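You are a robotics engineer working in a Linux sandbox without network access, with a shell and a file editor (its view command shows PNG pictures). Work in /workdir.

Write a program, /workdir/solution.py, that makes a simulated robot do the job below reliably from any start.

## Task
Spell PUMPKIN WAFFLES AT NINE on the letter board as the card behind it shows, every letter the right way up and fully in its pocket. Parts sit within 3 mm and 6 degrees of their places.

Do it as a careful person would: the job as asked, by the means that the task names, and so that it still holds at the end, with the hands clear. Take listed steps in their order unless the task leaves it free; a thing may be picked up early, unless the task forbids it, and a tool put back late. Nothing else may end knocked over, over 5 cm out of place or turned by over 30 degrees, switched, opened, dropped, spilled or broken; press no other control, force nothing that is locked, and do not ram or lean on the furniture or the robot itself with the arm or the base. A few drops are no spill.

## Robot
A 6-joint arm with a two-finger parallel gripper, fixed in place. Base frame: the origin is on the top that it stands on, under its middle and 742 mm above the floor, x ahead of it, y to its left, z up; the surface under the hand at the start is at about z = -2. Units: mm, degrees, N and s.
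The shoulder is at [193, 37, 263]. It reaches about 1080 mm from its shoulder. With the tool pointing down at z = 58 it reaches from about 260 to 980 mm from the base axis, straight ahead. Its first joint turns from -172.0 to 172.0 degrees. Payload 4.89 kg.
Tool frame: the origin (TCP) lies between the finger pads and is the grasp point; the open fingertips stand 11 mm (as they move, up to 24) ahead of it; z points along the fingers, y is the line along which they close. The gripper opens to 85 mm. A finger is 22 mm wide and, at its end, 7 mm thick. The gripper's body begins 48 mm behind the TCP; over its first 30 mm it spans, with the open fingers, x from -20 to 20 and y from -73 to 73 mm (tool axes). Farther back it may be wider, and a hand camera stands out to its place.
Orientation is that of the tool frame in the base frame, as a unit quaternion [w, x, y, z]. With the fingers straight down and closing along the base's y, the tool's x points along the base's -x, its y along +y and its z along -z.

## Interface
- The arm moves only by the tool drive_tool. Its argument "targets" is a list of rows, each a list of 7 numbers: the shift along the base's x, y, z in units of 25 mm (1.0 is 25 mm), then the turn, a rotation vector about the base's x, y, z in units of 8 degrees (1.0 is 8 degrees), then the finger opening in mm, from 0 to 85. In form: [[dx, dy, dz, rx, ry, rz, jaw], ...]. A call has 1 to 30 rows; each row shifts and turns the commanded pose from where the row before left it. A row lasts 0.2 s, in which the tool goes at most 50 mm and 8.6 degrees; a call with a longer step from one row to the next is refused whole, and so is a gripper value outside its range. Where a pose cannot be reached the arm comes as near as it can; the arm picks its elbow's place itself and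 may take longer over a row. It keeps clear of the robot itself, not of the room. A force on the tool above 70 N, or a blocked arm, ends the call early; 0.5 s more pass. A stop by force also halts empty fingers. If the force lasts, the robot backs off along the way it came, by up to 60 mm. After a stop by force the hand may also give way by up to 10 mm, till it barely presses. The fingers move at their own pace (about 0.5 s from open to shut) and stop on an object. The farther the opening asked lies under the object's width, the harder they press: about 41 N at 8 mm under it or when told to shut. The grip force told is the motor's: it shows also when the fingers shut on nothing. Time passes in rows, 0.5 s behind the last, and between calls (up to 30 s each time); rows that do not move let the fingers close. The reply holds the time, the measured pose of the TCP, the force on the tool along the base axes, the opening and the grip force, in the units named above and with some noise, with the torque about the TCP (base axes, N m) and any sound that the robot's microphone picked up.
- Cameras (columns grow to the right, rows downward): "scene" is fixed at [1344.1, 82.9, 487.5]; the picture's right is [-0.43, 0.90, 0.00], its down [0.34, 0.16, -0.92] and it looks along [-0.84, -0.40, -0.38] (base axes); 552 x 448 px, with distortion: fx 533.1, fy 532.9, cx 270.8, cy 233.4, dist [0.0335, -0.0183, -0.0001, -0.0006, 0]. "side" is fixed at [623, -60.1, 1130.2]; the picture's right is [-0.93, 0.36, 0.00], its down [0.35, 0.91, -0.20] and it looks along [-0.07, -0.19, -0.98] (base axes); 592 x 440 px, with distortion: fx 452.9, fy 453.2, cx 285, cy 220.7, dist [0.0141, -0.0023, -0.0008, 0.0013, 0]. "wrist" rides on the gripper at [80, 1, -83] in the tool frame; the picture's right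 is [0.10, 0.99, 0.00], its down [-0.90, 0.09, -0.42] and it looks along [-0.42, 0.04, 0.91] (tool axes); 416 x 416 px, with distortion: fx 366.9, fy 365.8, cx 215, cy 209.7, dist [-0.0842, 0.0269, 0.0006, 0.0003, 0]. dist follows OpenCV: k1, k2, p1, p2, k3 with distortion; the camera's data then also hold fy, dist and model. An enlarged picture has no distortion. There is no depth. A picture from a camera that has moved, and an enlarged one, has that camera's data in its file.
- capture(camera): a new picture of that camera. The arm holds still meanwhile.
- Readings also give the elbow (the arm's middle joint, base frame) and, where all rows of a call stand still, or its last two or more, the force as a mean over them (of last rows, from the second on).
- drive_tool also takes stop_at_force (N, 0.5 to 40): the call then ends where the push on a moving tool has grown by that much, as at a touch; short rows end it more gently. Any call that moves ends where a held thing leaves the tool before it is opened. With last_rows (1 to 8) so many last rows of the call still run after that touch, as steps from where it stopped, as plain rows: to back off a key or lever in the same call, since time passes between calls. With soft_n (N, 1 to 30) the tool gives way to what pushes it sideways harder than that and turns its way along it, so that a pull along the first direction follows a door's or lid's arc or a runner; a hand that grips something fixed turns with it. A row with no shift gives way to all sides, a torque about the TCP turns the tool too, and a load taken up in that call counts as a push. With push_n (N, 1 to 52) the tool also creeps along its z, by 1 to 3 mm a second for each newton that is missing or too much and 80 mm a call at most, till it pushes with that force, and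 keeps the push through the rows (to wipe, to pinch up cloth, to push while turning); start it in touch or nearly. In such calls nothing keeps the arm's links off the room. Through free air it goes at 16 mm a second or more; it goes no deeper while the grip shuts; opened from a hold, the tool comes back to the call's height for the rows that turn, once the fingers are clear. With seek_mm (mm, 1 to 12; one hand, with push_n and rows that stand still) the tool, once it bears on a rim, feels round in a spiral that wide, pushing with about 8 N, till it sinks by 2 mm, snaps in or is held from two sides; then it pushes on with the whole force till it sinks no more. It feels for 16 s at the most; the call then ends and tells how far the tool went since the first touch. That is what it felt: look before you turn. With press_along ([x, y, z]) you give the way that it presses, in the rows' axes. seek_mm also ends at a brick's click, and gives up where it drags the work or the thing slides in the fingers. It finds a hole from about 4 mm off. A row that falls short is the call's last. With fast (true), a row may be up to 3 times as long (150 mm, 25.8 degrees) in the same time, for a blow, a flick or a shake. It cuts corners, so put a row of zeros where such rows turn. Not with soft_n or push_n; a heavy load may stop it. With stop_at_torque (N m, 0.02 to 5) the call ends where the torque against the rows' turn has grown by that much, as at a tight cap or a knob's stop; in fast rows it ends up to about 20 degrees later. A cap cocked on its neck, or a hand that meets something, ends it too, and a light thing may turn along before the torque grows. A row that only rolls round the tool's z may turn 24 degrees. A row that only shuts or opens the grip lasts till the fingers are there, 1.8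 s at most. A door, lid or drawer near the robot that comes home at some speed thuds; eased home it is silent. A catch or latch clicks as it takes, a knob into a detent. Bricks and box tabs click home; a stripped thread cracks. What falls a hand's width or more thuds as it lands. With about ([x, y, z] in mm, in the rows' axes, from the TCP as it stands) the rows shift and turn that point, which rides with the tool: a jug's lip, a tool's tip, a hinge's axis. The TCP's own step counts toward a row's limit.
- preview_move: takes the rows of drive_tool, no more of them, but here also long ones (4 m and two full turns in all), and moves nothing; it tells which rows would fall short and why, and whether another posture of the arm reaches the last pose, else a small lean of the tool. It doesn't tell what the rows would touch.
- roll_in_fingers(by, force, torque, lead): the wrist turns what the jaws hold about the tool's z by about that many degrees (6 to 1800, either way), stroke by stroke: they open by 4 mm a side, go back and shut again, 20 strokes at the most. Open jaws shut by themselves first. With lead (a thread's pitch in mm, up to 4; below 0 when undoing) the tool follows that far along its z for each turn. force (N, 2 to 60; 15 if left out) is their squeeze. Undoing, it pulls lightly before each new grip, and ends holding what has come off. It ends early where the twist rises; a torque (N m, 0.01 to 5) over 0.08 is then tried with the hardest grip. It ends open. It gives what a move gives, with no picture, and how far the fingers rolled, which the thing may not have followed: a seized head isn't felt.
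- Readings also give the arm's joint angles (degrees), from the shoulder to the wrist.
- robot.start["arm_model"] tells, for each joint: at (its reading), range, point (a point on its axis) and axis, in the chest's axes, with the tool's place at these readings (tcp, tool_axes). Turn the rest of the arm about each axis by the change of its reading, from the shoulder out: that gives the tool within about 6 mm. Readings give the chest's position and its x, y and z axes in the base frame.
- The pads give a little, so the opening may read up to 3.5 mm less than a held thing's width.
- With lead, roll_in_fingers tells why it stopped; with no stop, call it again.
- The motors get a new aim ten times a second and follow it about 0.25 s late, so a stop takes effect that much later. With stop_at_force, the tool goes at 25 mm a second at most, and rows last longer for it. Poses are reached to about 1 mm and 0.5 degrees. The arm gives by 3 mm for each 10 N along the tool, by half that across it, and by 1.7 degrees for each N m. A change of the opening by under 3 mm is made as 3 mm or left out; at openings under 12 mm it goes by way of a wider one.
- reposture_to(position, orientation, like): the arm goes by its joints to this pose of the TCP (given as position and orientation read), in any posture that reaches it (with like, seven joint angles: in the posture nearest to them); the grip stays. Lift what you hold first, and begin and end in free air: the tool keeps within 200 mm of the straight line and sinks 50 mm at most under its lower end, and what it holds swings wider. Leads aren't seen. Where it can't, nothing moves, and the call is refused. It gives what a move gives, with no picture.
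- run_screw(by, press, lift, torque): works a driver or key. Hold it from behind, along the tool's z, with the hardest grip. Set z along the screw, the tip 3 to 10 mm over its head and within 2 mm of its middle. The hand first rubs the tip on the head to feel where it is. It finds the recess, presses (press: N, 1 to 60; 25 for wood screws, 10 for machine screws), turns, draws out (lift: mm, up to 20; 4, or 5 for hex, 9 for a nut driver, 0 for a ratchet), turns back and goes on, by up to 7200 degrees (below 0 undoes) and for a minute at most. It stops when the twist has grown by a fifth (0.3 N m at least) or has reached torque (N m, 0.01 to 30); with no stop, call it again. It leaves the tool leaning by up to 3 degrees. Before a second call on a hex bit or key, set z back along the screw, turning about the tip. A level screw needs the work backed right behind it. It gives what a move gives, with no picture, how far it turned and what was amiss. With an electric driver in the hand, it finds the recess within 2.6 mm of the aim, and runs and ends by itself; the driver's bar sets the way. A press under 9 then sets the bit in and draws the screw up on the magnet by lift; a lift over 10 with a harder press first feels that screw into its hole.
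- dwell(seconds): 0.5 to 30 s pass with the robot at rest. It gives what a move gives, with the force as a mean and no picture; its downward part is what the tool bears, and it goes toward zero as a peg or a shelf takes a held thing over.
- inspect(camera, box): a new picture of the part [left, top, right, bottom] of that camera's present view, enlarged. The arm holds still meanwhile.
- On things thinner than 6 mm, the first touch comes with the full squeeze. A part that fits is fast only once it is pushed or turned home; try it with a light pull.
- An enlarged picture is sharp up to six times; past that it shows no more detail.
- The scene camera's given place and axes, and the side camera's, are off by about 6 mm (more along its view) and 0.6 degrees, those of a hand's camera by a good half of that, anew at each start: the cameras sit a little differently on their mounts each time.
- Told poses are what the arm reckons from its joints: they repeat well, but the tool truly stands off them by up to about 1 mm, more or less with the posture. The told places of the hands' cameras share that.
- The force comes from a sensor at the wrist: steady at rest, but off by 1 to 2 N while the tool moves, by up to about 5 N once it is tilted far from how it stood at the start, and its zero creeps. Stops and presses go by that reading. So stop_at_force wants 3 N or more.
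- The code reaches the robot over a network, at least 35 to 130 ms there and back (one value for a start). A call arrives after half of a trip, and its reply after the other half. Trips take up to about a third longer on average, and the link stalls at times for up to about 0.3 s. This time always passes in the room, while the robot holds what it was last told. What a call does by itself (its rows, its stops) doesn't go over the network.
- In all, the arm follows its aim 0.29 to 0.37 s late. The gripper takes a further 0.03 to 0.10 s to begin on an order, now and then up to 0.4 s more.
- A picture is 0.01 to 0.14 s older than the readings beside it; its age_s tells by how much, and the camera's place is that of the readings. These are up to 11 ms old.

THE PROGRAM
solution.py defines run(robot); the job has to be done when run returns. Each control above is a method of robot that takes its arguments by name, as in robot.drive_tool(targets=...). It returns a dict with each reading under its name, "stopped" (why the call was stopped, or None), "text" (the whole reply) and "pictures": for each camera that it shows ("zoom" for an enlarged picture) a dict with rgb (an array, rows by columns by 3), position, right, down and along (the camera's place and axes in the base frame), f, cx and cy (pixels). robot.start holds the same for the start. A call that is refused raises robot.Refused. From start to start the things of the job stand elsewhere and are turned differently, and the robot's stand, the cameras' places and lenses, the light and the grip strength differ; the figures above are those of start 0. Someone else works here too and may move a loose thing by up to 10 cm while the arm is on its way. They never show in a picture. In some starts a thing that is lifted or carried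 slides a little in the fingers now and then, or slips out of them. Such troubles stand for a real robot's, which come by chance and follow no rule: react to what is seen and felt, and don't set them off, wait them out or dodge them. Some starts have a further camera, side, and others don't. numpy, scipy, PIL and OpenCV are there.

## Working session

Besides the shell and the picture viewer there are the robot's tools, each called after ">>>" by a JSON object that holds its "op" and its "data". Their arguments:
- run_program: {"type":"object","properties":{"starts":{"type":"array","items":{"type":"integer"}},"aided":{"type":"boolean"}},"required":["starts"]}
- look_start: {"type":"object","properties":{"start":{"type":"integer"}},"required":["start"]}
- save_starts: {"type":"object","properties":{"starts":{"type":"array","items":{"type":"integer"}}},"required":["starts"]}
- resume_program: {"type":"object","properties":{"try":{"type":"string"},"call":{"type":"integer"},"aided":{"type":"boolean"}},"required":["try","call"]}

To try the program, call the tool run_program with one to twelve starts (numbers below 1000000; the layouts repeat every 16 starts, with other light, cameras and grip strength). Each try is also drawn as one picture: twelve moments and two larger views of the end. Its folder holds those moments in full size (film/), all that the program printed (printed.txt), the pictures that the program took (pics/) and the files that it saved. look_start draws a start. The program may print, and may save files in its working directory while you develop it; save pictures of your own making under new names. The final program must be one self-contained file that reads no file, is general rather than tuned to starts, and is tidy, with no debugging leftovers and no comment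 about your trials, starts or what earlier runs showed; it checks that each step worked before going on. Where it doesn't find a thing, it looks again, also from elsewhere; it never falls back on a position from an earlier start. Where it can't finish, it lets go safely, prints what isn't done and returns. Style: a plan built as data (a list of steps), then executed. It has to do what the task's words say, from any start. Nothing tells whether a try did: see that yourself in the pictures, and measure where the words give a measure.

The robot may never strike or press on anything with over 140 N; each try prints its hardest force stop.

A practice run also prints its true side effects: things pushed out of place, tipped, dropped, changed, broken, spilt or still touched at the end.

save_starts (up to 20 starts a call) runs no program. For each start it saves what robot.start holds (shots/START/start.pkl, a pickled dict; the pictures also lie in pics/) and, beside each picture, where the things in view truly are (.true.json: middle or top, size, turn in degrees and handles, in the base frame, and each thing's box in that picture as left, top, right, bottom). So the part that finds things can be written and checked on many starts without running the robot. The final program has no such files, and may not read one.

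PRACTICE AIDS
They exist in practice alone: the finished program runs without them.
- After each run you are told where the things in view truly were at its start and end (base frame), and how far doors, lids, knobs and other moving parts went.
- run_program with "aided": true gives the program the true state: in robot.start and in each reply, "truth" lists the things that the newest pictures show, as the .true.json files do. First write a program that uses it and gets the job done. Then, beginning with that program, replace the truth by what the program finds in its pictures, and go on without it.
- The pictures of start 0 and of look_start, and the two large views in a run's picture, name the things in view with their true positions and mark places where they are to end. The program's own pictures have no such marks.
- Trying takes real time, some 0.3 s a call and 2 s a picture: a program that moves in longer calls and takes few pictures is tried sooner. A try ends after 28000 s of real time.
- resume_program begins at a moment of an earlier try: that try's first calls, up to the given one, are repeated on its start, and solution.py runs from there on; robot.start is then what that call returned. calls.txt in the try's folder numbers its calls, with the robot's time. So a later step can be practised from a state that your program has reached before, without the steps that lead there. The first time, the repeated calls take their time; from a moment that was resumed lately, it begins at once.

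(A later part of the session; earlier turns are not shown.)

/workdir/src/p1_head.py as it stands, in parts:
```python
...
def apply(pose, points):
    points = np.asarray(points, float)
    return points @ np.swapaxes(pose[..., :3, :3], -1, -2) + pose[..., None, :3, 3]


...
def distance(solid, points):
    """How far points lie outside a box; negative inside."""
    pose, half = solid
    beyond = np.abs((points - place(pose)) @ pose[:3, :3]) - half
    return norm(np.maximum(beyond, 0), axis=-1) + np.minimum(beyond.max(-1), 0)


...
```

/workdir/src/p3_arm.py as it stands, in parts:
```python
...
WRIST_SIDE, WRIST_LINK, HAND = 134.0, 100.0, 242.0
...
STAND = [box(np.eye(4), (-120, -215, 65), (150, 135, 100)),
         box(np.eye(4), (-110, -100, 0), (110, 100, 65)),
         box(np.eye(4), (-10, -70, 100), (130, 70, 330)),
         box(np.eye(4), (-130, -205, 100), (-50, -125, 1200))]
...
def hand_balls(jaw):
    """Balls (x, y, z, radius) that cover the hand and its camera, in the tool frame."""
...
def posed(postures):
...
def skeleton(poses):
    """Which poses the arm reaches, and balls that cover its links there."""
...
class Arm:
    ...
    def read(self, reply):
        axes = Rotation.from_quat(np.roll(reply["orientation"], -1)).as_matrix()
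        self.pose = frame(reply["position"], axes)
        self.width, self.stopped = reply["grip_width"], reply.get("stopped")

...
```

>>> {"op": "run_program", "data": {"starts": [0], "aided": true}}

```text
start 0: the program ran to its end; ended at 20 s after 261 calls; force stops 0; side effects: none; picture: runs/008_start0/film.png
truly, at the start (base frame, mm): letter p tile middle [810.0, -227.0, 7.0], turned 83.0 degrees; letter u tile middle [348.0, -514.0, 7.0], turned -58.0 degrees; letter m tile middle [354.0, -78.0, 7.0], turned -111.0 degrees; letter p tile middle [264.0, -178.0, 7.0], turned 111.0 degrees; letter k tile middle [462.0, -201.0, 7.0], turned -170.0 degrees; letter i tile middle [421.0, -530.0, 7.0], turned -57.0 degrees; letter n tile middle [107.0, -436.0, 7.0], turned 53.0 degrees; letter w tile middle [182.0, -231.0, 7.0], turned 16.0 degrees; letter a tile middle [778.0, -362.0, 7.0], turned -67.0 degrees; letter f tile middle [719.0, -548.0, 7.0], turned -171.0 degrees; letter f tile middle [234.0, -380.0, 7.0], turned -5.0 degrees; letter l tile middle [675.0, -634.0, 7.0], turned -34.0 degrees; letter e tile middle [308.0, -323.0, 7.0], turned 73.0 degrees; letter s tile middle [116.0, -557.0, 7.0], turned -169.0 degrees; letter a tile middle [726.0, -453.0, 7.0], turned -83.0 degrees; letter t tile middle [170.0, -158.0, 7.0], turned -10.0 degrees
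truly, at the end (base frame, mm): letter p tile middle [810.0, -227.0, 7.0], turned 83.0 degrees; letter u tile middle [348.0, -514.0, 7.0], turned -58.0 degrees; letter m tile middle [354.0, -78.0, 7.0], turned -111.0 degrees; letter p tile middle [264.0, -178.0, 7.0], turned 111.0 degrees; letter k tile middle [462.0, -201.0, 7.0], turned -170.0 degrees; letter i tile middle [421.0, -530.0, 7.0], turned -57.0 degrees; letter n tile middle [107.0, -436.0, 7.0], turned 53.0 degrees; letter w tile middle [182.0, -231.0, 7.0], turned 16.0 degrees; letter a tile middle [778.0, -362.0, 7.0], turned -67.0 degrees; letter f tile middle [719.0, -548.0, 7.0], turned -171.0 degrees; letter f tile middle [234.0, -380.0, 7.0], turned -5.0 degrees; letter l tile middle [675.0, -634.0, 7.0], turned -34.0 degrees; letter e tile middle [308.0, -323.0, 7.0], turned 73.0 degrees; letter s tile middle [116.0, -557.0, 7.0], turned -169.0 degrees; letter a tile middle [726.0, -453.0, 7.0], turned -83.0 degrees; letter t tile middle [170.0, -158.0, 7.0], turned -10.0 degrees
m and 8.0 degrees; another posture of the arm reaches the last pose)", 'would fall short': "row 6, 7, 8 (row 6: the arm would meet the robot's body; short by 18.0 mm and 8.0 degrees; another posture of the arm reaches the last pose)", 'truth': [{'name': 'letter p tile', 'centre': [810.0, -227.0, 7.0], 'size': [32.0, 40.0, 18.0], 'yaw': 83.0, 'tilt': 0, 'foot_top_z': [-2.0, 16.0]}, {'name': 'letter u tile', 'centre': [348.0, -514.0, 7.0], 'size': [32.0, 40.0, 18.0], 'yaw': -58.0, 'tilt': 0, 'foot_top_z': [-2.0, 16.0]}, {'name': 'letter m tile', 'centre': [354.0, -78.0, 7.0], 'size': [32.0, 40.0, 18.0], 'yaw': -111.0, 'tilt': 0, 'foot_top_z': [-2.0, 16.0]}, {'name': 'letter p tile', 'centre': [264.0, -178.0, 7.0], 'size':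 [32.0, 40.0, 18.0], 'yaw': 111.0, 'tilt': 0, 'foot_top_z': [-2.0, 16.0]}, {'name': 'letter k tile', 'centre': [462.0, -201.0, 7.0], 'size': [32.0, 40.0, 18.0], 'yaw': -170.0, 'tilt': 0, 'foot_top_z': [-2.0, 16.0]}, {'name': 'letter i tile', 'centre': [421.0, -530.0, 7.0], 'size': [32.0, 40.0, 18.0], 'yaw': -57.0, 'tilt': 0, 'foot_top_z': [-2.0, 16.0]}, {'name': 'letter n tile', 'centre': [107.0, -436.0, 7.0], 'size': [32.0, 40.0, 18.0], 'yaw': 53.0, 'tilt': 0, 'foot_top_z': [-2.0, 16.0]}, {'name': 'letter w tile', 'centre': [182.0, -231.0, 7.0], 'size': [32.0, 40.0, 18.0], 'yaw': 16.0, 'tilt': 0, 'foot_top_z': [-2.0, 16.0]}, {'name': 'letter a tile', 'centre': [778.0, -362.0, 7.0], 'size': [32.0, 40.0, 18.0], 'yaw': -67.0, 'tilt': 0, 'foot_top_z': [-2.0, 16.0]}, {'name': 'letter f tile', 'centre': [719.0, -548.0, 7.0], 'size': [32.0, 40.0, 18.0], 'yaw': -171.0, 'tilt': 0, 'foot_top_z': [-2.0, 16.0]}, {'name': 'letter f tile', 'centre': [234.0, -380.0, 7.0], 'size': [32.0, 40.0, 18.0], 'yaw': -5.0, 'tilt': 0, 'foot_top_z': [-2.0, 16.0]}, {'name': 'letter l tile', 'centre': [675.0, -634.0, 7.0], 'size': [32.0, 40.0, 18.0], 'yaw': -34.0, 'tilt': 0, 'foot_top_z': [-2.0, 16.0]}, {'name': 'letter e tile', 'centre': [308.0, -323.0, 7.0], 'size': [32.0, 40.0, 18.0], 'yaw': 73.0, 'tilt': 0, 'foot_top_z': [-2.0, 16.0]}, {'name': 'letter s tile', 'centre': [116.0, -557.0, 7.0], 'size': [32.0, 40.0, 18.0], 'yaw': -169.0, 'tilt': 0, 'foot_top_z': [-2.0, 16.0]}, {'name': 'letter a tile', 'centre': [726.0, -453.0, 7.0], 'size': [32.0, 40.0, 18.0], 'yaw': -83.0, 'tilt': 0, 'foot_top_z': [-2.0, 16.0]}, {'name': 'letter t tile', 'centre': [170.0, -158.0, 7.0], 'size': [32.0, 40.0, 18.0], 'yaw': -10.0, 'tilt': 0, 'foot_top_z': [-2.0, 16.0]}], 'pictures': {}}
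```

```bash
cd /workdir; cat > dev/t5.py <<'EOF'
import sys,pickle,re
exec(''.join(open(f'src/{p}.py').read() for p in ('p1_head','p2_vision','p3_arm')))
np.set_printoptions(suppress=True,precision=0,linewidth=200)
O=pickle.load(open('runs/008_start0/prev.pkl','rb'))
print(open('runs/008_start0/printed.txt').read()[:100]); print({k:v for k,v in O[1][1].items() if k!='truth'})
rows=[]
for q,r in O:
    P=posed(np.array([q])); az,span,_,pitch,roll,spin=q
    ahead=span-100*np.cos(np.radians(pitch)); above=P[0,2,3]-HAND*P[0,2,2]-263+100*np.sin(np.radians(pitch)); D=np.hypot(ahead,above)
    ok=skeleton(P)[0][0]; cs=np.concatenate([apply(P[0],hand_balls(85)[:,:3])]); 
    _,links,rad=skeleton(P)
    c1=min((distance(s,cs)-hand_balls(85)[:,3]).min() for s in STAND); c2=min((distance(s,links[0])-rad).min() for s in STAND)
    t=r.get('would fall short',r['text']); rows.append((bool(re.search(r'\b8 \(',t)),ok,D,ahead,c1,c2,np.array(q),t))
from collections import Counter
print(Counter((r[0],bool(r[1] and min(r[4],r[5])>0)) for r in rows))
print('short though modelled OK')
for r in rows:
    if r[0] and r[1] and min(r[4],r[5])>0: print(np.array(r[2:6]),r[6],r[7][:90])
print('fine though modelled bad')
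for r in sorted(rows,key=lambda r:r[2]):
    if not r[0] and not (r[1] and min(r[4],r[5])>0): print(np.array(r[2:6]),r[6],r[7][:40])
EOF
python3 dev/t5.py | head -90
```

```text
True [-0.04  0.47  0.5   0.02  0.11 -0.08]
{'stopped': None, 'text': "would fall short: row 6, 7, 8 
{'stopped': None, 'text': 'every row is in reach', 'every row is in reach': '', 'pictures': {}}
Counter({(True, False): 145, (False, True): 87, (False, False): 28})
short though modelled OK
fine though modelled bad
[148. 143. 128.   8.] [-21. 242.  68.  -5.  -0.  83.] every row is in reach
[153. 152.  79.  25.] [ -4. 252.  53.  -5. -23.  25.] every row is in reach
[153. 149.  83.  12.] [-23. 241.  64.  23.  30.   8.] every row is in reach
[157. 149.  85.  10.] [-25. 245.  52.  17.   6. 165.] every row is in reach
[158. 157.   3.  23.] [-76. 257.  25.   3.  -7. -41.] every row is in reach
[159. 149.   4.  21.] [ -7. 239.  58.  26.  -3. -72.] every row is in reach
[163. 163.  98.  22.] [-69. 239.  68.  40.  43.  25.] every row is in reach
[165. 163. 134.  14.] [-63. 263.  56.   4.  42.  58.] every row is in reach
[167. 158. 155.  12.] [-31. 258.  42.  -7.  42.   8.] every row is in reach
[168. 163.   2.  35.] [-89. 216.  33.  58.  36. 157.] every row is in reach
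[172. 168.  36.  36.] [ -80.  238.   58.   46.    8. -126.] every row is in reach
[172. 172.  85.  43.] [ -85.  271.   53.   -8.   20. -165.] every row is in reach
[177. 172. 109.  18.] [ -57.  265.   50.   21.   14. -165.] every row is in reach
[179. 179. 120.  47.] [ 10. 278.  36.  -8.  14. -30.] every row is in reach
[179. 179.  45.  24.] [-56. 279.  26.  -1. -22. 126.] every row is in reach
[181. 180.  83.  27.] [-37. 280.  48.   3. -18.  25.] every row is in reach
[183. 182.  32.  27.] [-39. 239.  31.  55.  17. 110.] every row is in reach
[184. 184. 139.  29.] [-55. 284.  37.  -5.  16. 102.] every row is in reach
[186. 186. 129.  48.] [-21. 285.  40.   7.  20.  -8.] every row is in reach
[188. 188. 105.  36.] [  29.  282.   47.   20.   34. -140.] every row is in reach
[188. 183. 126.  43.] [-23. 280.  57.  14.  14. 148.] every row is in reach
[189. 186. 119.  58.] [ -5. 284.  61.  13.  27. -93.] every row is in reach
[190. 190. 187.  42.] [ -29.  289.   35.   -5.    5. -105.] every row is in reach
[814. 813. 660. 230.] [-39. 912.  33.  -6. -35. -69.] every row is in reach
[814. 800. 738. 268.] [-14. 878.  44. -39. -46. 164.] every row is in reach
[814. 794. 673. 232.] [-26. 848.  37. -57.   8. -26.] every row is in reach
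[816. 816. 699. 259.] [-25. 916.  65.  -3. -32. 114.] every row is in reach
[819. 819. 726. 238.] [-32. 913.  56. -20.  21.  14.] every row is in reach
```

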